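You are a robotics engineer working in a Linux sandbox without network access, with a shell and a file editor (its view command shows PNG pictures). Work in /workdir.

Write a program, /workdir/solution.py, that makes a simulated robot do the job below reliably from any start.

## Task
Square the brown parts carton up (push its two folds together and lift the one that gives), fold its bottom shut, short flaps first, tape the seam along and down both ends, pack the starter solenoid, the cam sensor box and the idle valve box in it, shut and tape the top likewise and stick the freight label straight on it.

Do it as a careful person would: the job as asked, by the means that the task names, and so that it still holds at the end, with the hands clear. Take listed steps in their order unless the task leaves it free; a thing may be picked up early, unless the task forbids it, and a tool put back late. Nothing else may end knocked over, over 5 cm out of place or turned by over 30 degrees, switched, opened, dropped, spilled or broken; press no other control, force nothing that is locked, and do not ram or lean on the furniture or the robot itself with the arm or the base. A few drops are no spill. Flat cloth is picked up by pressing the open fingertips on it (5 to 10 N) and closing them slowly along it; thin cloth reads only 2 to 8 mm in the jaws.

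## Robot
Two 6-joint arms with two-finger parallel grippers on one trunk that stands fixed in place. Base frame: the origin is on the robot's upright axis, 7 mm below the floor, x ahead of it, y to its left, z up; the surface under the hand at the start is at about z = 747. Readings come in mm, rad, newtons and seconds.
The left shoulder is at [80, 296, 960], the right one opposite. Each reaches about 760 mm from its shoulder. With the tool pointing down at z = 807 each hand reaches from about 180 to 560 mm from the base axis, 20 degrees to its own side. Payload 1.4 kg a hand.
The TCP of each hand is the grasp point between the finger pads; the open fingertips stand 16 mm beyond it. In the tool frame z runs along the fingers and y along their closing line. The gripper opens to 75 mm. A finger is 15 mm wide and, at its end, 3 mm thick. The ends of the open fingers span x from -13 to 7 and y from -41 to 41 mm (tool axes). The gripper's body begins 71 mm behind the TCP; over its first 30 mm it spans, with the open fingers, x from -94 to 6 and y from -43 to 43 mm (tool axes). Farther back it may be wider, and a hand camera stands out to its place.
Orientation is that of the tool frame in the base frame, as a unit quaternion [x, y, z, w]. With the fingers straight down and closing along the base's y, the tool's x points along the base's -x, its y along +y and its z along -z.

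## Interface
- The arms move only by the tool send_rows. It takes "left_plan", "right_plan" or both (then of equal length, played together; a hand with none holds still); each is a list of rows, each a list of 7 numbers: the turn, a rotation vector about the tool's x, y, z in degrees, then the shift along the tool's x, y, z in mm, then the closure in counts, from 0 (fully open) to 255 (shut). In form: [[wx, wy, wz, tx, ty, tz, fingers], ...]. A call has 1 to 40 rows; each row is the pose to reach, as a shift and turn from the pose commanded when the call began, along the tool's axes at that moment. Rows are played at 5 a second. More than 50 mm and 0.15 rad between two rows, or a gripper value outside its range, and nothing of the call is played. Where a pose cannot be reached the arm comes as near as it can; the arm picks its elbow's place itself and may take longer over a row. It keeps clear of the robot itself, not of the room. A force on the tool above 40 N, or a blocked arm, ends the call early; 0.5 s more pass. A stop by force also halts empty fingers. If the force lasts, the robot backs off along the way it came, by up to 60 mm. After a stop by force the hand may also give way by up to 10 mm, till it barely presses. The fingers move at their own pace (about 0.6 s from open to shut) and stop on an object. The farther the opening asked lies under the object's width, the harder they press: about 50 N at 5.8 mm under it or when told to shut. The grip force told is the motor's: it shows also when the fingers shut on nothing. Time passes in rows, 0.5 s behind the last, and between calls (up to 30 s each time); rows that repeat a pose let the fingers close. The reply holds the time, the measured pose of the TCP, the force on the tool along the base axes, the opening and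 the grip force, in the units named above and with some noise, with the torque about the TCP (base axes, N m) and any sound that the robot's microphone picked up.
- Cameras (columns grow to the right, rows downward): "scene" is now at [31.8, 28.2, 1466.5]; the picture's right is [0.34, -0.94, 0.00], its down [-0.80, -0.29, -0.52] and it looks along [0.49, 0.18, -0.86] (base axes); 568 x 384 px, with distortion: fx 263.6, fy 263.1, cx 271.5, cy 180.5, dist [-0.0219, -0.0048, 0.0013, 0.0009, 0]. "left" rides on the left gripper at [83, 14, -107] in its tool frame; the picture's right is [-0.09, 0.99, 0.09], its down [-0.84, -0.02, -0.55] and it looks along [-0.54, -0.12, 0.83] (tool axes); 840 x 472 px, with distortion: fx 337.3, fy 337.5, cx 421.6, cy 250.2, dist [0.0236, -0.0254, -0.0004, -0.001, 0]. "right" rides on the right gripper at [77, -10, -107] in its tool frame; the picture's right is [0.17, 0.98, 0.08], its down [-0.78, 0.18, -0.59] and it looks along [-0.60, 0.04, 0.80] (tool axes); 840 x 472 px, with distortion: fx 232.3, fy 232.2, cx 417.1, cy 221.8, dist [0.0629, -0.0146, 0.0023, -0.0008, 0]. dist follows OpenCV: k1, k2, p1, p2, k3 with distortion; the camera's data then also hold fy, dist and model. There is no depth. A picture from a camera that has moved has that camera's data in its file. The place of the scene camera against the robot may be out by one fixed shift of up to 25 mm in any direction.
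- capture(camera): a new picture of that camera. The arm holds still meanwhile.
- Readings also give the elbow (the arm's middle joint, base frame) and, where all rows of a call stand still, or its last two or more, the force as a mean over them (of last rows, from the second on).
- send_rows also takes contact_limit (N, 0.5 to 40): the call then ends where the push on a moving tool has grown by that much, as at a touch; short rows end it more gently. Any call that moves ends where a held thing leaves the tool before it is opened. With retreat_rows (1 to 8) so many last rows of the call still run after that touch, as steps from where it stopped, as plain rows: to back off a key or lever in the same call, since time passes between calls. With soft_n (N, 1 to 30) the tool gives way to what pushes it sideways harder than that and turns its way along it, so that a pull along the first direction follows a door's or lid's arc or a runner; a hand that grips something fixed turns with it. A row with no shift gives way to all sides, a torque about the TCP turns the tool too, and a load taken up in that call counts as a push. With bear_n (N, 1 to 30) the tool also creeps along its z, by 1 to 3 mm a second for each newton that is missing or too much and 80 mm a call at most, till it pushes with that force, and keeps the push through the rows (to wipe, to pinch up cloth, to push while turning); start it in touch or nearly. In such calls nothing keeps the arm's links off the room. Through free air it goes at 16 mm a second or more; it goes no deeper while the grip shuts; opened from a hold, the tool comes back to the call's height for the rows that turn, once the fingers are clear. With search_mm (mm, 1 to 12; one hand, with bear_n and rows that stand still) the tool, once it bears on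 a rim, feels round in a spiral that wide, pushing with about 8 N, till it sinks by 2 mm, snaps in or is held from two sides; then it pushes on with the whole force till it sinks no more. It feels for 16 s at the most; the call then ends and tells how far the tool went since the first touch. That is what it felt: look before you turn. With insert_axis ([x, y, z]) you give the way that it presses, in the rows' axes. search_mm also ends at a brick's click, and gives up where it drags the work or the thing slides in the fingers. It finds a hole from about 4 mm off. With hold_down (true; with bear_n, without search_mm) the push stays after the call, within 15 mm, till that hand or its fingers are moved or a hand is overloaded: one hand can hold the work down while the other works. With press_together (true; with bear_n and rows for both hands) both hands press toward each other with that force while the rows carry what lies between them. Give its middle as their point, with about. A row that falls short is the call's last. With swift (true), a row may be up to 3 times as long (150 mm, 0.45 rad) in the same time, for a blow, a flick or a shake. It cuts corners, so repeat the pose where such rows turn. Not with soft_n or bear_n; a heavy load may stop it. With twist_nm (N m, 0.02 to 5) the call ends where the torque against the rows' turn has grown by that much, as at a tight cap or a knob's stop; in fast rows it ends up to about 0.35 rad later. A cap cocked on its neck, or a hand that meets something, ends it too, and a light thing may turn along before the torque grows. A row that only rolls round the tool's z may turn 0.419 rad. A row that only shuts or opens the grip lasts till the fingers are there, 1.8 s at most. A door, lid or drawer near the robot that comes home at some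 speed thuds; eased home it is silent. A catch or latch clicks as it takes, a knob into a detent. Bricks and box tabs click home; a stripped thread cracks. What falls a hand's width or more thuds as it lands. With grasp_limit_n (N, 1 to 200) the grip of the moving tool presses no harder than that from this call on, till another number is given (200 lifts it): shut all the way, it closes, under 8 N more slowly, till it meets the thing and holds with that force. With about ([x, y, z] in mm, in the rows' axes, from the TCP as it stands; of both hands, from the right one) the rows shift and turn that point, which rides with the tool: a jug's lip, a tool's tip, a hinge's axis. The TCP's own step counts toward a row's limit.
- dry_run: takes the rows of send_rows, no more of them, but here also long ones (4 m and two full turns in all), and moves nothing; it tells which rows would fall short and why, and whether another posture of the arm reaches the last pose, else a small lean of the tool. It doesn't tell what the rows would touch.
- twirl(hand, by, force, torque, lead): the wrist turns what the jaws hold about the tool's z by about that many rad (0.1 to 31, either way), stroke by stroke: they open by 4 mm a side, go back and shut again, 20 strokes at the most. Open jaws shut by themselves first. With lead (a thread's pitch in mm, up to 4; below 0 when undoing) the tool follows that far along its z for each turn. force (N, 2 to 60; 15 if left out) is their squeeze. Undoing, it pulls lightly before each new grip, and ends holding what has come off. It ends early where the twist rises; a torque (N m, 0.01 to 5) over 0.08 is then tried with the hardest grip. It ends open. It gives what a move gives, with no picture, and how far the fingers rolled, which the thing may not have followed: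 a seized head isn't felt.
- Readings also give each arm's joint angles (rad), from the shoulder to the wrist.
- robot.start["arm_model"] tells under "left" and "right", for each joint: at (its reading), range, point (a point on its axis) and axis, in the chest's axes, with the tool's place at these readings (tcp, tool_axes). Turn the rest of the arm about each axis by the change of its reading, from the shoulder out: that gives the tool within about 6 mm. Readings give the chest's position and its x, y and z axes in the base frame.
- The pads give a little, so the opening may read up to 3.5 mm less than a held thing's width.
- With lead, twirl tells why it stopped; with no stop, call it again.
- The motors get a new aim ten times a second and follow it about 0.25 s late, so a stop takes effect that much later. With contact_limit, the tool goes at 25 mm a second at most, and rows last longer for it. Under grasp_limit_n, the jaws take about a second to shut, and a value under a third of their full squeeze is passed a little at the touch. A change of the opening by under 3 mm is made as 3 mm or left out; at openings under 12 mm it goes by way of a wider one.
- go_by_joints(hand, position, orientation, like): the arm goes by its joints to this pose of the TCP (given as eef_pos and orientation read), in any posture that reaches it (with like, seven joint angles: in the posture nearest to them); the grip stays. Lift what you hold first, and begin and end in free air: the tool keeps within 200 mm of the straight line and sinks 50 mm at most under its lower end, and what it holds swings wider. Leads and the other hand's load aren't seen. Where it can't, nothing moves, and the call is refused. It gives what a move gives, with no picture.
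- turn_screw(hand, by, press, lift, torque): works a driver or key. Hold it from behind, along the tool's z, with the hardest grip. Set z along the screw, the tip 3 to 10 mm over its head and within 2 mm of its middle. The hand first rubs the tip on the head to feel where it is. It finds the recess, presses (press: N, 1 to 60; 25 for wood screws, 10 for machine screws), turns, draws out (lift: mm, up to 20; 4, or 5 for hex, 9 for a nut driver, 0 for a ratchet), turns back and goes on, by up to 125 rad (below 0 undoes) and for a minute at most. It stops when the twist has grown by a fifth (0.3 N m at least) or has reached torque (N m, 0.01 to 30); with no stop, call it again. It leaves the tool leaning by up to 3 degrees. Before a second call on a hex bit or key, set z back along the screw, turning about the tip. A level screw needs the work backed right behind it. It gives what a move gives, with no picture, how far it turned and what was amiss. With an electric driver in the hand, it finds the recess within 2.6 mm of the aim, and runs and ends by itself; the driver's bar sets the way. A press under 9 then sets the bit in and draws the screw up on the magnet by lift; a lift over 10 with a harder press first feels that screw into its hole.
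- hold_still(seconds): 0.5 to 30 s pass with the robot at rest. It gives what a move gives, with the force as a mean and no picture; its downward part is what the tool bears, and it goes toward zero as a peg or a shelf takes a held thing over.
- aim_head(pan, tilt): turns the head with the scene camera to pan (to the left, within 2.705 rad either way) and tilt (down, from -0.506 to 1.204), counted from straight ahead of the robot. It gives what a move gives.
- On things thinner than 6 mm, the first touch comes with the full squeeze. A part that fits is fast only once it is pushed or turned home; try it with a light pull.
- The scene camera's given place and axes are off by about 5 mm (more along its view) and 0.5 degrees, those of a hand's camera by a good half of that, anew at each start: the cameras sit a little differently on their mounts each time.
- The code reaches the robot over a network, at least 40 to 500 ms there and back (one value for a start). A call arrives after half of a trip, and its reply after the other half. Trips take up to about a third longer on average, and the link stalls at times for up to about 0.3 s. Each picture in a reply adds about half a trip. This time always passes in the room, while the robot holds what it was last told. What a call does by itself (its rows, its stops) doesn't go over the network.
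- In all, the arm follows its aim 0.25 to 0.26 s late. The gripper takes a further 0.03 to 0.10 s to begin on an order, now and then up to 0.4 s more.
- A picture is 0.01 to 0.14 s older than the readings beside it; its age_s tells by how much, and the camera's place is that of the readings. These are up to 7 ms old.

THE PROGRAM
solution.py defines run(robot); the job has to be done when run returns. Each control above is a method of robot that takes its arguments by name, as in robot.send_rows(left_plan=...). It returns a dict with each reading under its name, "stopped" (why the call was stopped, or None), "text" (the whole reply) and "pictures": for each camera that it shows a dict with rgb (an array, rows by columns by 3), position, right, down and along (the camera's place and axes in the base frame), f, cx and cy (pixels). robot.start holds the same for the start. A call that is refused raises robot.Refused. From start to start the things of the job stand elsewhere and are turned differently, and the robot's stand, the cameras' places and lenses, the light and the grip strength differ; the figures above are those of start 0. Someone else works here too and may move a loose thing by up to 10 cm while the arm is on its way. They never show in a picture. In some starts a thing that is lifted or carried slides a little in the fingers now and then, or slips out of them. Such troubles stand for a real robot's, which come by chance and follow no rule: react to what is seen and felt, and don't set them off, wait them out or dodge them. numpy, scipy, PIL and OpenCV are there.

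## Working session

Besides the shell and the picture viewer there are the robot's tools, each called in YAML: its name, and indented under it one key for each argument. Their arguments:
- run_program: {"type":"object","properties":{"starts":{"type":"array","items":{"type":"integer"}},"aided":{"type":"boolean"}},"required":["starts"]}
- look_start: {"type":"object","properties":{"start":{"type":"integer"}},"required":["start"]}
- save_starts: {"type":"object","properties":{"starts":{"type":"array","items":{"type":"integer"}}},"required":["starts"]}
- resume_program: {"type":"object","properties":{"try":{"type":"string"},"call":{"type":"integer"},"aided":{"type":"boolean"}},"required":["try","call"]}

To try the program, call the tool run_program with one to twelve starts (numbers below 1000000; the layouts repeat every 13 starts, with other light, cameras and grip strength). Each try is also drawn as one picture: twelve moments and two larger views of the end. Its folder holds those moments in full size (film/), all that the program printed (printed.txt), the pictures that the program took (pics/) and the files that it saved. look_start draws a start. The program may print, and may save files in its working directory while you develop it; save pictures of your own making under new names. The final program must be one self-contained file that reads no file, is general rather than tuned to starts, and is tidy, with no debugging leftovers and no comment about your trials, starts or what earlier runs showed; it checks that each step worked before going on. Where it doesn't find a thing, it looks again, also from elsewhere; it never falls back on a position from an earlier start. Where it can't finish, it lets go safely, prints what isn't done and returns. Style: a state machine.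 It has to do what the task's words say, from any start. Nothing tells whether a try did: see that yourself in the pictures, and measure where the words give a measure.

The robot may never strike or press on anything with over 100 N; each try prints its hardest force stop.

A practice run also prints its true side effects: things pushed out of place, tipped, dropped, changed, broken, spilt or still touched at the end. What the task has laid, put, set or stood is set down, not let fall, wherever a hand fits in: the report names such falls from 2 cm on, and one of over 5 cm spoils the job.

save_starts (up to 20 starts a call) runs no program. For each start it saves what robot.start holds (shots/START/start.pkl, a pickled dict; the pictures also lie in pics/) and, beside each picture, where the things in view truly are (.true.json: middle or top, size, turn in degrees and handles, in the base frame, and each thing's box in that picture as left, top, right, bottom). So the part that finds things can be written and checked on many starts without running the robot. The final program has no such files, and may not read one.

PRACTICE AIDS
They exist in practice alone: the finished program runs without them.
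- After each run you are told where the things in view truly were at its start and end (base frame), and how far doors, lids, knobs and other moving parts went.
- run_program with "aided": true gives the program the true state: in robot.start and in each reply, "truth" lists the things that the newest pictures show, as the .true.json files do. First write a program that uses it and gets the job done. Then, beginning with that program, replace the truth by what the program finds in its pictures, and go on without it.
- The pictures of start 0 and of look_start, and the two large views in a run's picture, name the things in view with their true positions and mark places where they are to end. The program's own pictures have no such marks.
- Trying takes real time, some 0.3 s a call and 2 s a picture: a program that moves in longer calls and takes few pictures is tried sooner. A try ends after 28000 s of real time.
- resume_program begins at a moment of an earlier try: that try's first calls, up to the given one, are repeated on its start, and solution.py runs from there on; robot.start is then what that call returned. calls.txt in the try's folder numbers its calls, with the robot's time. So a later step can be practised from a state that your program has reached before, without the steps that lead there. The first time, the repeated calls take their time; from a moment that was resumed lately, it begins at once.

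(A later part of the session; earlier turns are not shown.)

```bash
cd /workdir && wc -l src/*.py && cat src/tape.py
```

```text
    99 src/calib.py
   483 src/find.py
   390 src/fold.py
   332 src/job.py
    87 src/label.py
   146 src/lib0.py
   116 src/model.py
   154 src/pack.py
   180 src/plan.py
   222 src/rig.py
   191 src/see.py
   367 src/tape.py
    81 src/top.py
    73 src/turn.py
    53 src/vis0.py
  2974 total
END, OVER = LENGTH / 2 + 2 + ROLLER_RADIUS, ROLLER_RADIUS
WALL_PUSH, SEAM_PUSH, EDGE_HOLD, TIP_HOLD = 5.0, 8.5, 17.0, 11.0
HANDLE_BERTH = vec(-141, -16, 0, 45)
# Places that a stroke passes: the roller along and over the seam, and the handle's lean.
FIRST_HALF = ((-165, -48, 12), (-END, -48, 12), (-END, 30, 20), (-108, OVER, 35), (-45, OVER, 35))
SECOND_HALF = ((85, OVER, 45), (END, 26, 54), (END, -10, 54), (END, -60, 54), (160, -50, 50), (175, 60, 45))


def gun_grasp(along, tilt, face, roll=0):
    """The tool's pose in the axes of a gun that has rolled so far; with face 1 the hand's camera is on the roller's side."""
    return pose([along, -16, 0], rot(X, -roll) @ rot(Y, -tilt) @ frame(-UP, -face * Y))


TAPING_GRASP = gun_grasp(-28, 8, 1)


def gun_grasps(rig, gun, places):
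    """The grasps by the handle, and the room that each leaves to take the gun from the bench at all these places."""
    alongs, steepest = ((-54, -64), -60) if gun.rest[1] else ((-32, -45, -58, -71), -30)
    choices = list(itertools.product(alongs, range(steepest, 46, 15), (-1, 1)))
    G = np.array([gun_grasp(*choice, gun.rest[1]) for choice in choices])
    ways = np.stack([pose(lift * UP) @ P @ G for P in places for lift in (0, 60)], 1)
    own = box_gap(moved(G, hand_balls(45)), gun.boxes(np.eye(4))[1:])
    spare = np.minimum(leeway(rig, "right", ways, ("gun", "arm", "bench"), 50), np.minimum(2.5 * own, 22))
    order = np.argsort(-spare - [0.05 * along - 0.05 * abs(tilt) for along, tilt, _ in choices], kind="stable")
    return G[order], spare[order]


def gun_grasp_for(rig, gun, places):
    """The best of those grasps, and its room."""
    return next(zip(*gun_grasps(rig, gun, places)))


def taping_grasp_room(rig, P):
    ways = np.array([[P @ TAPING_GRASP, pose(70 * UP) @ P @ TAPING_GRASP]])
    return leeway(rig, "right", ways, ("gun", "arm", "bench"), 55)[0]


def gun_stand(rig, gun):
    """A pose near the gun's own in which it lies ready to be gripped for taping."""
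    def at(x, y, yaw):
        return pose([x, y, gun.P[2, 3]], rot(UP, yaw))

    def rooms(place):
        yield taping_grasp_room(rig, at(*place))
        yield on_bench(rig, *place[:2]) - 30
        yield min(footing(rig, gun.boxes(blend(gun.P, at(*place), s)), ("gun",)) for s in (0.4, 0.7, 1))
        yield gun_grasp_for(rig, gun, [gun.P, blend(gun.P, at(*place), 0.5), at(*place)])[1]

    places = places_round(vec(430, -570, 32), range(-120, 91, 30), range(-30, 121, 30), range(-16, 33, 8))
    return at(*roomiest(places, rooms, 14)[0])


def lift_gun(rig, gun, G):
    travel(rig, "right", pose(60 * UP) @ gun.P @ G, closure(55), rest=3)
    gun.confirm(rig, "right")
    descend(rig, "right", gun.P @ G)
    rig.grip(right=SHUT)
    if abs(rig.opening("right") - np.abs(G[:3, 1]) @ (0, 22, 28)) > 6:
        gun.lost = True
        raise Failed("the fingers missed the tape gun's handle")
    gun.hold(rig, "right", G)


def grasp_seen(rig, gun, G):
    """How the gun really sits in the hand, by the hub of its roll in the hand's camera."""
    view = rig.look("right")
    held = rig.tool("right") @ inv(G)
    shades = against_bench(view, rig.table, *held[:2, 3], 300)
    likely = np.where(hidden_by_arms(rig, view, False), np.nan, gun.paint(shades)).astype(np.float32)

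    def slid(x):
        return pose(G[:3, 3] + x[:3], rot(Y, x[3])) @ pose(-G[:3, 3])

    x, share = fit_outline([(view, likely)], lambda x: gun.shape(held @ slid(x), 1.0)[:1], np.zeros(4), (8, 2, 2, 2.5),
                           (30, 16, 8, 4, 2.5))
    return inv(slid(x)) @ G if share > 0.5 else G


def lay_gun(rig, gun, P, G):
    rig.move(speed=80, rest=2, right=P @ G)
    rig.arms["right"].take()
    gun.lay(rig, P)
    rig.grip(right=closure(55))
    rig.move(right=pose(60 * UP) @ P @ G)


def draw_gun_out(rig, gun):
    """Draws the gun within reach. On edge it would only roll, so then it is drawn over to one side."""
    if gun.rest[1] % 180:
        return draw_out(rig, gun, lambda P: np.inf, np.outer((-70, 70), gun.P[:3, 2]))
    return draw_out(rig, gun, lambda P: gun_grasp_for(rig, gun, [P])[1])


def move_gun(rig, gun, goal):
    """Moves the gun on the bench as far toward the goal as one grip allows, or else draws it within reach."""
    for share in (1, 0.6, 0.35):
        G, room = gun_grasp_for(rig, gun, [blend(gun.P, goal, s * share) for s in (0, 0.5, 1)])
        if room > 4:
            break
    else:
        if draw_gun_out(rig, gun):
            return
        raise Failed("the tape gun is out of reach")
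    goal = blend(gun.P, goal, share)
    lift_gun(rig, gun, G)
    rig.move(right=[pose(15 * UP) @ P @ G for P in (gun.P, goal)])
    lay_gun(rig, gun, goal, G)


def roll_gun(rig, gun):
    """Takes a gun that has fallen on a wrong side and tips it a quarter turn toward its plate. False if it cannot."""
    (edge, angle), (G, spare) = gun.rest, gun_grasps(rig, gun, [gun.P])
    G, sense = G[spare > 4], -np.sign(angle)
    lies = [gun.rolled(edge, angle + sense * by) for by in (0, 25, 50, 68 if angle % 180 else 78, 90)]

    def at(x, y, yaw):
        return pose([x, y, rig.table], rot(UP, yaw)) @ lies

    def ways(place):
        tools = [P @ G for P in at(*place)[:-1]]
        return np.stack([pose(40 * UP) @ tools[0], *tools, pose(10 * UP) @ tools[-1] @ BACK], 1)

    def room(place):
        way = ways(place)
        return np.minimum(leeway(rig, "right", way, ("gun", "arm", "bench"), 50),
                          4 * (moved(way[:, -2], hand_balls(48)) @ vec(0, 0, 1, -1) - rig.table).min(1) + 20)

    def rooms(place):
        yield min(on_bench(rig, *apply(P, gun.middle)[:2]) for P in at(*place)) - 110
        yield min(footing(rig, gun.boxes(P), ("gun",)) for P in at(*place)[::4]) - 20
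        yield room(place).max()

    if not len(G):
        return False
    place, best = roomiest(places_round(vec(520, -480, 0), range(-120, 161, 40), range(-80, 121, 40), range(-180, 180, 20)), rooms, 12)
    if best <= 0:
        return False
    k = np.argmax(np.minimum(room(place), 12))
    above, *way, away = ways(place)[k]
    lift_gun(rig, gun, G[k])
    rig.move(right=pose(40 * UP) @ gun.P @ G[k])
    travel(rig, "right", above)
    gun.P = at(*place)[0]
    gun.hold(rig, "right", G[k])
    rig.move(speed=110, rest=2, right=way)
    rig.arms["right"].take()
    gun.lay(rig, at(*place)[-1])
    rig.grip(right=closure(48))
    rig.move(speed=80, right=away)
    park(rig, "right")
    find(rig, gun)
    return True


def right_gun(rig, gun):
    """Finds the gun if it has got lost, and lays it on its plate again if it has fallen otherwise."""
    if gun.lost or gun.rest[1]:
        find(rig, gun)
    for _ in range(5):
        if gun.rest[1] and not (roll_gun(rig, gun) or draw_gun_out(rig, gun)):
            break
    if gun.rest[1]:
        raise Failed("the tape gun lies on a wrong side")


def ready_gun(rig, gun):
    """Sees to it that the gun lies out of the carton's way, ready to be gripped for taping."""
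    right_gun(rig, gun)
    for _ in range(5):
        if taping_grasp_room(rig, gun.P) < 6 or gun.P[1, 3] > -430:
            move_gun(rig, gun, gun_stand(rig, gun))
    park(rig)


def seam(carton):
    """Axes on the middle of the upper face, x along the seam toward the left."""
    along = carton.K[:3, 0] * np.sign(carton.K[1, 0])
    return pose(carton.K[:3, 3] + (HEIGHT / 2 + 2) * UP, rot(UP, heading(along)))


def gun_at(S, along, up, lean):
    """The gun's pose with its roller at a place in the seam's axes S and its handle leaning."""
    R = rot(Y, lean) @ np.column_stack([-UP, -X, Y])
    return S @ pose(vec(along, 0, up) - R @ ROLLER, R)


def taping_arm(rig, S, G, places):
    """The balls of the right arm and the gun at these places of a stroke, and its joints' least margin."""
    q, margin = rig.arms["right"].joints(np.array([gun_at(S, *place) @ G for place in places]))
    gun = moved(inv(G), np.vstack([Gun.balls(), HANDLE_BERTH]))
    return arm_balls(rig.arms["right"], q, np.vstack([hand_balls(22), gun])), margin.min()


def flap_hold(S, along, up, tilt=52.0):
    """The left hand astride the seam, its fingers' sloped edges on both long flaps."""
    return S @ tip_at(vec(along, 0, up), rot(Y, tilt) @ frame(-UP, -Y), TIP)


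def steadying(rig, S, G, aside=65):
    """Where the left fingertips best hold the carton down while the last end is taped, and the room that leaves.

    They stand on their edges where they can, since the flat of a finger digs into the card."""
    left, taping = rig.arms["left"], taping_arm(rig, S, G, SECOND_HALF)[0]
    R = attitudes(S[:3, :3] @ vec(-0.35, 0.6, -0.7), 25, 8, 15)
    tools = np.concatenate([tip_at(apply(S, [along, -aside, 0]), R, TIP) for along in (10, 40, 70)])
    (down, margin), (above, margin_above) = left.joints(tools), left.joints(tools @ BACK)
    margin = np.minimum(margin, margin_above + 0.05)
    spare = np.minimum(100 * margin, 4 * (moved(tools, behind_tips()) @ vec(0, 0, 1, -1) - S[2, 3]).min(1) + 12)
    good = spare > 0
    spare[good] = np.minimum(spare[good], clearance(rig, "left", down[good], ("carton", "gun", "arm"), 0).min(1) + 12)
    for q, right in ((down, taping.reshape(-1, 4)), (above, taping[[0, -1]].reshape(-1, 4))):
        spare[good] = np.minimum(spare[good], ball_gap(arm_balls(left, q[good], hand_balls(0)), right))
    off_middle = np.linalg.norm((tools @ np.r_[TIP, 1])[:, :3] - S[:3, 3], axis=1)
    best = np.argmax(np.minimum(spare, 23) - 0.1 * off_middle - 14 * np.abs(tools[:, 2, 1]))
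    return tools[best], spare[best]


def stroke_rooms(rig, S, G):
    """The rooms that the arms have while they tape the seam S with the gun gripped at G."""
    taping, margin = taping_arm(rig, S, G, FIRST_HALF + SECOND_HALF)
    yield 100 * margin
    yield box_gap(taping, [box for name, boxes in rig.room.items() if name not in ("carton", "gun") for box in boxes]).min()
    holds = np.array([flap_hold(S, *place) for place in ((45, 3, 34), (45, 0), (100, 3), (155, 70), (45, 85))])
    yield leeway(rig, "left", holds[None], ("carton", "gun", "arm"), 50)[0]
    holding = arm_balls(rig.arms["left"], rig.arms["left"].joints(holds)[0], hand_balls(50))
    yield ball_gap(holding[[0, 0, 1, 1, 2]], taping[:5]).min() - 12
    yield steadying(rig, S, G)[1] - 5


def taping_rooms(rig, carton, end):
    yield footing(rig, carton.boxes())
    yield from stroke_rooms(rig, seam(carton), TAPING_GRASP)
    for side in LONG_SIDES:
        if carton.flaps(end)[side] < 15:
            yield bend_plan(rig, carton, end, side)[0] + 3


class Stroke:
    """One strip of tape: up the far end, along the seam S and down the near end, the gun gripped at G."""

    def __init__(self, rig, gun, S):
        self.rig, self.gun, self.S, self.G = rig, gun, S, TAPING_GRASP
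        self.hold, self.weight = None, EDGE_HOLD

    def check_grasp(self):
        self.G = grasp_seen(self.rig, self.gun, self.G)
        self.gun.hold(self.rig, "right", self.G)

    def roller(self):
        return apply(inv(self.S) @ self.rig.tool("right") @ inv(self.G), ROLLER)

    def key(self, along, up, lean, ahead=0.0, down=0.0, yaw=0.0):
        A = gun_at(self.S @ pose(along * X, rot(UP, yaw)), 0, up, lean)
        return pushing(A @ self.G, ahead * self.S[:3, 0] - down * UP, apply(A, ROLLER))

    def press(self, T, down, ahead=0.0):
        return pushing(T, ahead * self.S[:3, 0] - down * UP, apply(T, TIP))

    def go(self, *keys):
        """Moves the roller while the left hand, if it holds the carton, pushes back. True if tape was heard to run."""
        ways = {"right": [self.key(*key) for key in keys]}
        if self.hold is not None:
            ways["left"] = [self.press(self.hold, self.weight, -0.9 * (*key, 0)[3]) for key in keys]
        self.rig.move(speed=70, rest=2, **ways)
        return "rip" in self.rig.heard

    def settle(self, along, up, lean):
        """Brings the roller to a place in free air against the joints' friction; gives the place to ask for."""
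        asked = vec(along, 0, up)
        for _ in range(3):
            miss = (vec(along, 0, up) - self.roller()) * [1, 0, 1]
            if np.abs(miss).max() < 2.5:
                break
            asked += np.clip(miss, -8, 8)
            self.go((asked[0], asked[2], lean))
        return asked[0], asked[2]

    def shut_flaps(self):
        rig = self.rig
        reach_for_carton(rig, "right", self.key(*FIRST_HALF[0])[0], SHUT)
        travel(rig, "left", flap_hold(self.S, 45, 85), OPEN, rest=0)
        for up, width, force in ((45, 75, 2), (25, 64, 8), (0, 50, 15)):
            self.hold = flap_hold(self.S, 45, up)
            rig.move(speed=70, grips={"left": closure(width)}, left=self.press(self.hold, force))

    def up_the_far_end(self):
        self.hold = flap_hold(self.S, 45, 3, 34)
        self.check_grasp()
        self.go(FIRST_HALF[0])
        if not (self.go(FIRST_HALF[1], (*FIRST_HALF[1], WALL_PUSH))
                or any(self.go((-END, -45, 12, WALL_PUSH + 1, 0, yaw)) for yaw in (3.5, -3.5, 7, -7))):
            self.go(*FIRST_HALF[1::-1])
            raise Failed("the tape does not stick to the far end")
        self.go((-END, -25, 12, WALL_PUSH))
        for up in (0, 8):
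            if self.go((-END, up, 12, WALL_PUSH)):
                break
        wall = self.roller()[0] - 2
        self.S = self.S @ pose((wall + END) * X)
        self.go((-END - 5, up, 12))
        self.hold = flap_hold(self.S, 45, 0)
        self.go((-END - 5, 32, 22), (-109, 30, 35))

    def along_the_seam(self):
        rig = self.rig
        for edge in (-108, -104, -100):
            along, _ = self.settle(edge, 26, 35)
            if self.go((along, OVER + 4, 35), (along, OVER, 35, 0, 5.5)) and self.roller()[2] > 5:
                break
            self.go((-END - 8, 0, 30), (-END - 5, 32, 30), (edge + 4, 30, 35))
        else:
            raise Failed("the roller finds no hold on the seam")
        self.go((along + 6, OVER, 35, 0.5, SEAM_PUSH), (-75, OVER, 35, 1, SEAM_PUSH))
        self.hold = None
        rig.move(speed=80, right=self.key(-45, OVER, 35, 1, SEAM_PUSH),
                 left=[self.press(flap_hold(self.S, *place), force) for *place, force in ((100, 3, 10), (130, 12, 0), (155, 70, 0))])
        park(rig, "left")
        self.go((85, OVER, 45, 1, SEAM_PUSH))

    def down_the_near_end(self):
        rig = self.rig
        T, _ = steadying(rig, self.S, self.G)
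        travel(rig, "left", T @ BACK, SHUT)
        rig.move(speed=100, left=[T, self.press(T, TIP_HOLD)])
        self.hold, self.weight = T, TIP_HOLD
        asked = 85
        for edge in (106, 110):
            asked += edge - self.roller()[0]
            if self.go((asked, OVER, 50, 1, 6.5)) and self.roller()[0] > 102:
                break
        self.go((108, OVER + 4, 50), (110, 28, 52), (END + 9, 26, 54), (END + 7, -6, 54))
        for edge in (-8, -12, -17):
            _, up = self.settle(END + 6, edge, 54)
            self.go((END, up, 54), (END, up - 3, 54, -3.5), (END, up - 13, 54, -WALL_PUSH))
            if self.roller()[2] < -8:
                break
            self.go((END + 8, up, 54))
        self.go((END, -58, 54, -WALL_PUSH))
        self.go((END, -58, 54), *SECOND_HALF[-2:])
        cut, self.hold = "snap" in rig.heard, None
        rig.move(left=[T, T @ BACK])
        park(rig, "left")
        if not cut:
            raise Failed("the tape was not heard to part at the near end")


def seam_gapes(rig, carton):
    """Whether the carton's dark inside shows between the long flaps."""
    view, shades, _ = survey(rig)
    brightness = pick(shades, view.project(apply(seam(carton), patch(0, 0, 0, 110, 70, 5)))[None])[..., 2]
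    return np.percentile(brightness, 75) - np.percentile(brightness, 5) > 1.3


def tape(rig, carton, gun, end):
    """Takes the gun, shuts the long flaps and lays one strip. Gives the grasp by which the gun is still held."""
    stroke = Stroke(rig, gun, seam(carton))
    lift_gun(rig, gun, stroke.G)
    rig.move(rest=3, right=pose(70 * UP) @ gun.P @ stroke.G)
    stroke.check_grasp()
    stroke.shut_flaps()
    stroke.up_the_far_end()
    carton.square, carton.flaps(end)[:] = 90.0, 90
    carton.become(rig, carton)
    stroke.along_the_seam()
    stroke.down_the_near_end()
    return stroke.G
```

```bash
cd /workdir && cat src/job.py && cat dev/near.py
```

```text
class Job:
    """The state machine. A state does one step, checks it, and is entered again after a trouble."""
    STEPS = {"calibrate": "finding the arms' and the cameras' errors",
             "find_things": "finding the things",
             "make_room": "making room round the carton",
             "square": "squaring the carton up",
             "stand": "standing the carton bottom up",
             "fold_bottom_short": "folding the short bottom flaps",
             "fold_bottom_long": "folding the long bottom flaps",
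             "tape_bottom": "taping the bottom",
             "turn_over": "turning the carton over",
             "pack": "packing the parts",
             "fold_top_short": "folding the short top flaps",
             "fold_top_long": "folding the long top flaps",
             "tape_top": "taping the top",
             "stick_label": "sticking the label on",
             "put_gun_back": "putting the tape gun back"}
    TRIES = 6

    def __init__(self, robot):
        self.rig, self.troubles = Rig(robot), (Failed, robot.Refused, ValueError, cv2.error)
        self.state, self.tries = "calibrate", 0
        self.gun, self.feeder, self.parts, self.packed = Gun(), Feeder(), new_parts(), []
        self.carton = self.before = self.gun_home = self.taped = None
        self.bottom_brightness, self.labelled = -np.inf, False

    def look(self, *others):
        return relook(self.rig, self.carton, *others)

    def work(self, action, *args):
        """Does something to the carton, and makes sure by a look that it has taken."""
        self.before = self.carton.at(self.carton.K)
        action(self.rig, self.carton, *args)
        if self.look(self.before):
            raise Failed("the carton looks as it did before")

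    def settle(self, move, rooms, poses, enough=12):
        """Moves the carton, in as many goes as it takes, to one of the poses at which rooms(carton) are wide."""
        for go in range(6):
            K, room = self.carton.K, min(rooms(self.carton))
            if room > enough:
                return
            goal, best = roomiest(poses, lambda K: rooms(self.carton.at(K)), 16)
            if room > max(min(best - 2, enough) - 2 * go, 0):
                return
            move(self.rig, self.carton, goal)
            self.look()
            if apart(K, self.carton.K) < 10:
                enough = min(enough, 2)
        raise Failed("the carton does not come to where the hands can work on it")

    def poses_round(self, middle, *offsets):
        return [self.carton.placed(*place) for place in places_round(vec(*middle), *offsets)]

    def calibrate(self):
        self.rig.swing(**PARK)
        self.rig.robot.aim_head(pan=-0.1, tilt=1.05)
        calibrate(self.rig)
        self.rig.room = fixtures(self.rig.table)
        return "find_things"

    def find_things(self):
        rig = self.rig
        sight = survey(rig)
        seek(rig, Leaflet(), *sight)
        if not seek(rig, self.gun, *sight):
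            find(rig, self.gun)
        self.carton, self.gun_home = find_flat_carton(rig, *sight), self.gun.P
        for thing in (self.feeder, *self.parts[::-1]):
            if not seek(rig, thing, *sight):
                find(rig, thing)
        return "make_room"

    def make_room(self):
        rig, gun = self.rig, self.gun
        right_gun(rig, gun)
        stand = gun_stand(rig, gun)
        for _ in range(5):
            if apart(gun.P, stand) > 30:
                move_gun(rig, gun, stand)
        park(rig)
        for part in self.parts:
            if box_gap(moved(part.P, part.balls()), self.carton.boxes()) < 30:
                restage(rig, part, part.grasp(0, 0))
        self.look()
        return "square"

    def look_at_walls(self):
        self.look(*[opened(self.rig, front_of(self.carton), angle) for angle in (2, 25, 45, 65, 86)])

    def square(self):
        rig, carton = self.rig, self.carton
        if self.tries:
            self.look_at_walls()
        if carton.square < 10:
            shifts = places_round(np.zeros(3), range(-100, 101, 20), range(-140, 101, 20), range(-40, 41, 8))
            self.settle(drag, squaring_rooms(rig, carton), [carton.shifted(*shift) for shift in shifts])
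        if carton.square < 70:
            square_up(rig, carton, 1 + 0.06 * (self.tries % 3))
            self.look_at_walls()
        if carton.square < 70:
            raise Failed("the carton has not stayed open")
        return "stand"

    def stand(self):
        rig, carton = self.rig, self.carton
        if carton.K[2, 2] < 0.5:
            goals, clear = standing_places(rig), min(footing(rig, carton.boxes()) - 5, 0)
            self.settle(drag, lambda there: (footing(rig, there.boxes()) - clear, carry_plan(rig, there, goals)[0]),
                        [carton.K @ pose(along * UP) for along in (-40, 40, -70, 70, -100)], 0)
            self.work(carry, *goals)
        return "fold_bottom_short"

    def bend_short(self, end, side, move, poses):
        """A short flap hardly shows in the outline, so its bend is checked by feel. One that would not fold is tried
        again with the long flaps bent out of its way."""
        rig, carton = self.rig, self.carton
        if 0 < carton.flaps(end)[side] < 15:
            self.settle(move, lambda there: (footing(rig, there.boxes()), flare_plan(rig, there, end)[0],
                                             bend_plan(rig, there, end, side)[0]), poses, 8)
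            flare(rig, carton, end)
            self.look()
        if carton.flaps(end)[side] < 15:
            bend(rig, carton, end, side)
            self.look()

    def fold_bottom_short(self):
        rig, carton, goals = self.rig, self.carton, standing_places(self.rig)

        def bring_back():
            if min(apart(carton.K, goal) for goal in goals[:2]) > 90:
                carry(rig, carton, *goals[:2])
                self.look()

        for side in SHORT_SIDES:
            if carton.bottom[side] < 70:
                bring_back()
                self.bend_short(BOTTOM, side, carry, goals)
                bring_back()
                self.work(tuck, side, self.tries % 2)
                return "fold_bottom_short"
        return "fold_bottom_long"

    def ready_for_tape(self, end, move, enough=12):
        poses = self.poses_round((480, -105, 144), range(-60, 61, 20), range(-60, 61, 20), range(-8, 9, 4))
        self.settle(move, lambda there: taping_rooms(self.rig, there, end), poses, enough)

    def fold_long(self, end, move):
        for side in sorted(LONG_SIDES, key=lambda side: -self.carton.flaps(end)[side]):
            if self.carton.flaps(end).min() < 15:
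                self.ready_for_tape(end, move)
            if self.carton.flaps(end)[side] < 15:
                self.work(bend, end, side)
            press_shut(self.rig, self.carton, end, side)
            self.look()

    def fold_bottom_long(self):
        self.fold_long(BOTTOM, carry)
        return "tape_bottom"

    def tape(self, end):
        rig, gun, carton = self.rig, self.gun, self.carton
        ready_gun(rig, gun)
        if self.taped != end:
            self.ready_for_tape(end, tow if carton.flaps(end).min() < 60 else drag, 3)
            self.before = carton.at(carton.K)
            G = tape(rig, carton, gun, end)
            self.taped = end
            travel(rig, "right", pose(50 * UP) @ gun.P @ G)
            lay_gun(rig, gun, gun.P, G)
        self.look()
        if carton.flaps(end).min() < 60 or seam_gapes(rig, carton):
            carton.flaps(end)[1::2], self.taped = rest_angle(89), None
            raise Failed("the tape does not hold the flaps shut")

    def tape_bottom(self):
        self.tape(BOTTOM)
        return "turn_over"

    def stands_open(self):
        """The carton's outline is the same both ways up, but its inside is much darker than its taped bottom."""
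        rig, carton = self.rig, self.carton
        if abs(carton.K[2, 2]) < 0.5:
            return False
        brightness = upper_brightness(rig, carton)
        self.bottom_brightness = max(self.bottom_brightness, brightness)
        if (brightness < self.bottom_brightness - 0.5) != (carton.K[2, 2] < 0):
            carton.become(rig, carton.at(carton.K @ pose(-FLAP * UP) @ turn(Y, 180)))
        return carton.K[2, 2] < 0

    def turn_over(self):
        rig, carton = self.rig, self.carton
        if self.stands_open():
            return "pack"
        if carton.K[2, 2] > 0.5:
            poses = self.poses_round((395, -75, -5), range(-40, 21, 20), range(-80, 41, 20), (-10, 0, 10))
            self.settle(drag, lambda there: rolling_rooms(rig, there, self.parts), poses)
        Ks, ways, room = roll_choices(rig, carton)
        if room <= 0:
            raise Failed("the hands have no room to turn the carton over")
        self.before = carton.at(Ks[len(Ks) // 2 * (carton.K[2, 2] > 0.5)])
        roll_over(rig, carton, Ks, ways)
        self.look(self.before)
        if not self.stands_open():
            raise Failed("the carton has slipped from the fingers")
        return "pack"

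    def pack(self):
        rig = self.rig
        if len(self.packed) == len(self.parts):
            return "fold_top_short"
        part = self.parts[len(self.packed)]
        if part.lost:
            find(rig, part)
        poses = self.poses_round((395, -75, -5), range(-40, 21, 20), range(-60, 41, 20), (-10, 0, 10))
        self.settle(tow, lambda there: packing_rooms(rig, there, self.parts[len(self.packed):]), poses, 5 + 3 * self.tries)

        def plan(takes):
            return way_in(rig, self.carton, part, self.packed, takes)

        G, way, room = plan(lambda G: pick_room(rig, part, part.P, G)[0])
        if pick_room(rig, part, part.P, G[None])[0][0] < 12 or room < 4:
            wanted = plan(lambda G: np.full(len(G), 99))[0]
            if pick_room(rig, part, part.P, wanted[None])[0][0] < 12:
                restage(rig, part, wanted)
                G, way, room = plan(lambda G: pick_room(rig, part, part.P, G)[0])
        if room < -6:
            raise Failed(f"the {part.name} has no way into the carton")
        put_in(rig, self.carton, part, G, way)
        self.packed.append(part)
        aimed_at = self.carton.K
        self.look()
        if apart(aimed_at, self.carton.K) > 25 and seek(rig, part, *survey(rig)):
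            self.packed.remove(part)
            raise Failed(f"the {part.name} has come to lie beside the carton")
        return "pack"

    def fold_top_short(self):
        rig, carton = self.rig, self.carton
        if carton.top[1::2].max() < 15:
            poses = self.poses_round((445, -105, -75), range(-40, 41, 20), range(-60, 41, 20), (-10, 0, 5))
            self.settle(tow, lambda there: latching_rooms(rig, there), poses)
            for side in SHORT_SIDES:
                self.bend_short(TOP, side, tow, poses)
                if carton.top[side] < 45:
                    self.work(push_down, TOP, side)
            self.work(latch)
        return "fold_top_long"

    def fold_top_long(self):
        self.fold_long(TOP, tow)
        return "tape_top"

    def tape_top(self):
        self.tape(TOP)
        return "stick_label"

    def stick_label(self):
        rig, carton = self.rig, self.carton
        if not self.labelled:
            if self.tries:
                find(rig, self.feeder)
                self.ready_for_tape(TOP, drag, 3)
            lay_label(rig, carton, self.feeder)
            self.labelled = True
        self.look()
        rub_label(rig, seen_label(rig, carton))
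        self.look()
        if abs(seen_label(rig, carton)[:3, 0] @ carton.K[:3, 1]) > sind(9):
            raise Failed("the label is not straight")
        return "put_gun_back"

    def put_gun_back(self):
        rig, gun = self.rig, self.gun
        right_gun(rig, gun)
        for _ in range(5):
            if apart(gun.P, self.gun_home) > 30:
                move_gun(rig, gun, self.gun_home)
        park(rig)
        find(rig, gun)
        if np.linalg.norm((gun.P - self.gun_home)[:3, 3]) > 30 or apart(gun.P, self.gun_home) > 90:
            raise Failed("the tape gun does not lie as it did")
        return "done"

    def withdraw(self):
        """Sets down what the hands hold, lets go, and parks the arms."""
        rig = self.rig
        rig.grip(rows=6, **{hand: arm.grip for hand, arm in rig.arms.items()})
        for hand, arm in rig.arms.items():
            if arm.seat is not None and rig.opening(hand) > 1.2:
                seat = arm.seat
                if apart(rig.tool(hand), seat) > 70:
                    travel(rig, hand, pose(45 * UP) @ seat, skip=("carton",) * (arm.weight == 0))
                rig.move(speed=60, rest=2, **{hand: seat})
            arm.take()
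            if np.abs(rig.joints(hand) - PARK[hand]).max() > 0.1:
                rig.grip(options={"grasp_limit_n": 200}, **{hand: closure(rig.opening(hand) + 20)})
                back_off(rig, hand)
            for thing in rig.things.values():
                if thing.name not in rig.room and hand == thing.hand:
                    thing.lay(rig, thing.P)
                    thing.lost = True
            park(rig, hand)

    def step(self):
        """Runs the present state once. False when it has failed too often."""
        try:
            if self.tries and self.carton is not None:
                self.withdraw()
                self.look(*[self.before] * (self.before is not None))
            self.state, self.tries, self.before = getattr(self, self.state)(), 0, None
        except self.troubles as trouble:
            print(f"Trouble in {self.STEPS[self.state]}: {trouble}.")
            self.tries += 1
        return self.tries < self.TRIES

    def run(self):
        while self.state != "done":
            if not self.step():
                return self.give_up()
        print("The carton is packed, taped and labelled.")

    def give_up(self):
        try:
            self.withdraw()
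        except self.troubles as trouble:
            print(f"The hands could not be drawn clear: {trouble}.")
        print("Not done: " + ", ".join(list(self.STEPS.values())[list(self.STEPS).index(self.state):]) + ".")


def run(robot):
    Job(robot).run()
import glob,re,sys
for r in sys.argv[1:]:
  for D in sorted(glob.glob(f'/workdir/runs/{r}_start*')):
    L=open(D+'/moves.txt').read().split('\n'); row=[]
    for a,b in zip(L,L[1:]):
        if 'down_the_near_end' in a and 'roller' in b:
            k,g=re.findall(r'\[([^\]]*)\]',b); k=k.split(); g=g.split()
            if k[0]=='175': print(D[-10:],*row,'snap' if 'snap' in a else 'NO'); row=[]
            else: row.append(('P' if len(k)==4 else '')+f"{k[1]}:{g[0]},{g[2]}"+('r' if 'rip' in a else ''))
```

```bash
cd /workdir && cat src/rig.py && python3 dev/near.py 127 | head -60
```

```text
class Failed(Exception):
    """A step of the job cannot be finished."""


class Slipped(Failed):
    """What the fingers held has left them."""


OPEN, SHUT = 0, 255
STIFFNESS = vec(80, 80, 80, 10, 10, 10)
PARK = {"left": vec(-0.45, 0.2, 1.5, 1.35, 1.57, 0.0), "right": vec(-1.15, 0.2, 1.5, 1.35, 1.57, -0.6)}


def closure(width):
    return 255 * (1 - min(max(width, 0.0), 75.0) / 75.0)


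def apart(A, B):
    """How far two poses lie apart in mm, a turn counting as its arc at a third of a metre."""
    return max(np.linalg.norm(A[:3, 3] - B[:3, 3]), 330 * np.linalg.norm(rotvec(A[:3, :3].T @ B[:3, :3])))


def tip_at(point, R, tip=(0, 0, 16)):
    """The tool pose that puts a point of the tool, by default the fingertips, at `point`."""
    return pose(point - R @ np.asarray(tip, float), R)


def pushing(T, force, at=None):
    arm = np.zeros(3) if at is None else (at - T[:3, 3]) / 1000
    return T, np.r_[force, np.cross(arm, force)]


class Arm:
    """One arm: its calibration (joint offsets, base and camera mount) and its last command."""

    def __init__(self, hand, start):
        self.hand = hand
        self.error = np.zeros(18)
        self.command = pose_of(start, hand)
        self.mount = inv(self.command) @ View(start["pictures"][hand]).T
        self.grip, self.adrift, self.shunned = OPEN, False, ()
        self.load = np.zeros(6)
        self.lead = np.zeros(6)
        self.take()

    def take(self, balls=np.zeros((0, 4)), weight=0.0, middle=np.zeros(3), seat=None):
        """Notes what the hand holds: balls round it, its weight and its centre of mass, all in the tool's axes,
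        and a pose of the tool at which it can be set down."""
        self.held, self.weight, self.middle, self.seat = balls, weight, middle, seat

    def lead_for(self, q, load=np.zeros(6)):
        """How far the soft joints' command has to lead for the hand to bear what it holds and to exert `load`."""
        torque = (torques(self.hand, q, load[:3], moment=load[3:])
                  + torques(self.hand, q, self.weight * UP, apply(fk(self.hand, q), self.middle)))
        return np.clip(q + torque / STIFFNESS, JOINT_LO, JOINT_HI) - q

    def base(self, error):
        foot = pose([60, 300 * SIDE[self.hand], SHOULDER_Z - 40])
        return foot @ small_pose(error[6:12]) @ inv(foot)

    def tool(self, q, error=None):
        error = self.error if error is None else error
        return self.base(error) @ fk(self.hand, q + np.radians(error[:6]))

    def camera(self, q, error=None):
        error = self.error if error is None else error
        return self.tool(q, error) @ self.mount @ small_pose(error[12:])

    def joints(self, T):
        return ik(self.hand, inv(self.base(self.error)) @ T, np.radians(self.error[:6]))

    def aim(self):
        return self.tool(ik(self.hand, self.command)[0] - self.lead)

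    def shun(self, T):
        """Notes a pose that the hand did not get to, so that later plans keep away from it."""
        self.shunned += (self.joints(T)[0],)


class Rig:
    """Moves both arms in calibrated coordinates, takes calibrated pictures and keeps what is known of the room."""

    def __init__(self, robot):
        self.robot = robot
        self.reading = robot.start
        self.arms = {h: Arm(h, robot.start) for h in HANDS}
        self.scene_error = np.zeros(6)
        self.table = 742.0
        self.outline = self.card_seen = None
        self.room, self.things, self.heard = {}, {}, []

    def joints(self, hand):
        return ik(hand, pose_of(self.reading, hand))[0]

    def tool(self, hand):
        return self.arms[hand].tool(self.joints(hand))

    def aim(self, hand):
        return self.arms[hand].aim()

    def opening(self, hand):
        return self.reading[hand + "_opening"]

    def margin(self, hand, T):
        return self.arms[hand].joints(T)[1]

    def raw_view(self, camera):
        return View(self.robot.capture(camera=camera)["pictures"][camera])

    def scene_pose(self, T, error):
        return pose(T[:3, 3] + error[:3], small_pose(error)[:3, :3] @ T[:3, :3])

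    def look(self, camera="scene"):
        view = self.raw_view(camera)
        if camera == "scene":
            view.T = self.scene_pose(view.T, self.scene_error)
        else:
            arm = self.arms[camera]
            view.T = arm.camera(ik(camera, view.T @ inv(arm.mount))[0])
        return view

    def in_short_rows(self, paths):
        rows = [{h: ik(h, self.arms[h].command)[0] for h in paths}]
        for goal in zip(*paths.values()):
            last, goal = rows[-1], dict(zip(paths, goal))
            length = max(apart(fk(h, last[h]), fk(h, goal[h])) for h in paths)
            count = 1 if length < 47 else math.ceil(length / 35)
            rows += [{h: last[h] + (goal[h] - last[h]) * k / count for h in paths} for k in range(1, count + 1)]
        return {h: [row[h] for row in rows[1:]] for h in paths}

    def play(self, paths, grips=None, **options):
        """Plays lists of joint readings, one a row."""
        for hand, grip in (grips or {}).items():
            self.arms[hand].grip = grip
        paths, self.heard = self.in_short_rows(paths), []
        count = len(next(iter(paths.values())))
        size = math.ceil(count / math.ceil(count / 40))
        for first in range(0, count, size):
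            plans = {}
            for hand, path in paths.items():
                arm = self.arms[hand]
                steps = [inv(arm.command) @ fk(hand, q) for q in path[first:first + size]]
                plans[hand + "_plan"] = [
                    [*np.degrees(rotvec(D[:3, :3])).tolist(), *D[:3, 3].tolist(), float(arm.grip)] for D in steps]
            self.reading = self.robot.send_rows(**plans, **options)
            self.heard += [sound for line in self.reading["text"].splitlines() if line.startswith("heard:")
                           for sound in line[6:].replace(",", " ").split()]
            self.check_arrival({hand: path[first:first + size][-1] for hand, path in paths.items()})

    def check_arrival(self, goals):
        stopped, short = self.reading["stopped"], False
        for hand, arm in self.arms.items():
            missed = False
            if hand in goals:
                arm.command = fk(hand, goals[hand])
                if f"{hand} hand out of reach" in self.reading["text"]:
                    arm.adrift, missed = True, apart(self.tool(hand), arm.aim()) > 15
            if missed:
                arm.shun(arm.aim())
            if stopped or missed:
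                arm.command, arm.adrift, short = pose_of(self.reading, hand), True, True
                arm.load, arm.lead = np.zeros(6), arm.lead_for(self.joints(hand))
        if stopped:
            raise (Slipped if "left the tool" in stopped else Failed)(f"a move ended early, {stopped.split(';')[0]}")
        if short:
            raise Failed("a move fell short")

    def move(self, speed=150.0, rest=1, grips=None, options=None, **ways):
        """Straight lines through each hand's tool poses, in step. A pose may come with the push to exert there."""
        ways = {h: [k if isinstance(k, tuple) else (k, np.zeros(6)) for k in (w if isinstance(w, list) else [w])]
                for h, w in ways.items()}
        last = {h: (self.aim(h), self.arms[h].load) for h in ways}
        paths, leads = {h: [] for h in ways}, {}
        for k in range(max(map(len, ways.values()))):
            goal = {h: w[min(k, len(w) - 1)] for h, w in ways.items()}
            length = max(apart(last[h][0], goal[h][0]) + 6 * np.linalg.norm((goal[h][1] - last[h][1])[:3])
                         + 30 * np.linalg.norm((goal[h][1] - last[h][1])[3:]) for h in ways)
            count = max(1, math.ceil(length / (speed / 5)))
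            for h in ways:
                for s in np.arange(1, count + 1) / count:
                    T, load = blend(last[h][0], goal[h][0], s), (1 - s) * last[h][1] + s * goal[h][1]
                    q, margin = self.arms[h].joints(T)
                    if margin < -0.03:
                        raise Failed(f"a pose is out of the {h} hand's reach")
                    leads[h] = self.arms[h].lead_for(q, load)
                    paths[h].append(q + leads[h])
            last = goal
        for h in ways:
            self.arms[h].load, self.arms[h].lead = last[h][1], leads[h]
        self.play({h: p + p[-1:] * rest for h, p in paths.items()}, grips, **(options or {}))

    def swing(self, rest=1, grips=None, step=44.0, **goals):
        """Joint-space moves through the joint readings or tool poses given for each hand."""
        paths = {}
        for hand, way in goals.items():
            arm = self.arms[hand]
            last, paths[hand] = ik(hand, arm.command)[0], []
            for goal in [way] if isinstance(way, np.ndarray) else way:
                if goal.ndim == 2:
                    goal, margin = arm.joints(goal)
                    if margin < -0.03:
                        raise Failed(f"a pose is out of the {hand} hand's reach")
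                arm.load, arm.lead = np.zeros(6), arm.lead_for(goal)
                goal = goal + arm.lead
                probe = [fk(hand, q) for q in np.linspace(last, goal, 13)]
                rate = max(apart(a, b) for a, b in zip(probe, probe[1:]))
                paths[hand] += list(np.linspace(last, goal, max(1, math.ceil(12 * rate / step)) + 1)[1:])
                last = goal
        count = max(map(len, paths.values())) + rest
        self.play({h: p + p[-1:] * (count - len(p)) for h, p in paths.items()}, grips)

    def anchor(self, hand):
        """Rows count from the last command, which a stop leaves unknown; this commands a known pose again."""
        arm = self.arms[hand]
        with suppress(self.robot.Refused):
            self.reading = self.robot.go_by_joints(hand=hand, position=arm.command[:3, 3].tolist(),
                                                   orientation=Rot.from_matrix(arm.command[:3, :3]).as_quat().tolist())
            arm.adrift = False

    def grip(self, rows=4, options=None, **grips):
        paths = {h: [ik(h, self.arms[h].command)[0]] * rows for h in grips}
        self.play(paths, grips, **(options or {}))
7_start146 12:107,8r -6:139,-2 -14:134,-10 P-27:126,-19r P-58:126,-51r snap
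7_start146 12:105,6r -6:139,-4 -12:133,-9 P-25:125,-20r P-58:125,-52r snap
7_start147 12:106,7r -6:139,-1 -15:135,-11 -12:135,-11 -9:135,-10 P-22:125,-13r P-58:125,-50r snap
7_start147 12:108,6r -6:138,-4 -12:135,-10 P-25:126,-16r P-58:126,-51r snap
7_start149 12:103,9r -6:139,-3 -13:134,-8 P-26:126,-18r P-58:126,-52r snap
7_start149 12:105,8r -6:139,-5 -11:134,-9 P-24:125,-19r P-58:125,-51r snap
7_start150 12:106,7r -6:138,-1 -15:134,-11 -12:135,-11 -9:135,-9 P-22:122,3 -9:139,-9 -15:133,-9 -17:134,-13 P-30:127,-20r P-58:126,-49r snap
7_start150 12:104,5r -6:139,-3 -13:134,-10 P-26:126,-20r P-58:126,-53r snap
7_start151 12:105,10r -6:139,-2 -14:134,-11 -12:135,-11 -9:135,-9 P-22:96,11r -9:136,-7 -17:135,-12 P-30:127,-20r P-58:127,-48r snap
7_start151 12:106,7r -6:138,-4 -12:135,-11 -9:135,-9 P-22:114,-13r P-58:113,-53 snap
7_start152 12:106,11r -6:138,-3 -13:135,-9 P-26:127,-15r P-58:128,-48r snap
7_start152 12:105,10r -6:138,-2 -14:134,-10 P-27:128,-19r P-58:129,-50r snap
7_start153 12:105,8r -6:139,-4 -12:134,-9 P-25:126,-16r P-58:126,-48r snap
7_start153 12:104,6r -6:139,-4 -12:135,-9 P-25:126,-18r P-58:126,-53r snap
7_start154 12:106,8r -6:139,-5 -11:135,-9 P-24:126,-18r P-58:126,-52r snap
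7_start154 12:106,7r -6:139,-5 -11:134,-8 P-24:125,-18r P-58:125,-52r snap
7_start155 12:105,8r -6:138,-2 -14:135,-11 -11:136,-11 -8:135,-8 P-21:126,-8r -8:138,-7 -17:134,-12 P-30:126,-20 P-58:126,-49r snap
7_start155 12:107,8r -6:139,-4 -12:135,-9 P-25:126,-15r P-58:126,-49r snap
7_start155 12:106,6r -6:140,-3 -13:134,-10 P-26:127,-19r P-58:126,-52r snap
7_start156 12:106,8r -6:138,-4 -12:135,-9 P-25:127,-18r P-58:127,-51r snap
7_start156 12:105,11 12:110,11r -6:140,-5 -11:135,-9 P-24:132,-19r P-58:132,-54r snap
7_start157 12:106,10r -6:137,-2 -14:135,-9 P-27:129,-16r P-58:125,-49r snap
7_start157 12:106,9r -6:138,-4 -12:134,-8 P-25:129,-16r P-58:129,-49r snap
```

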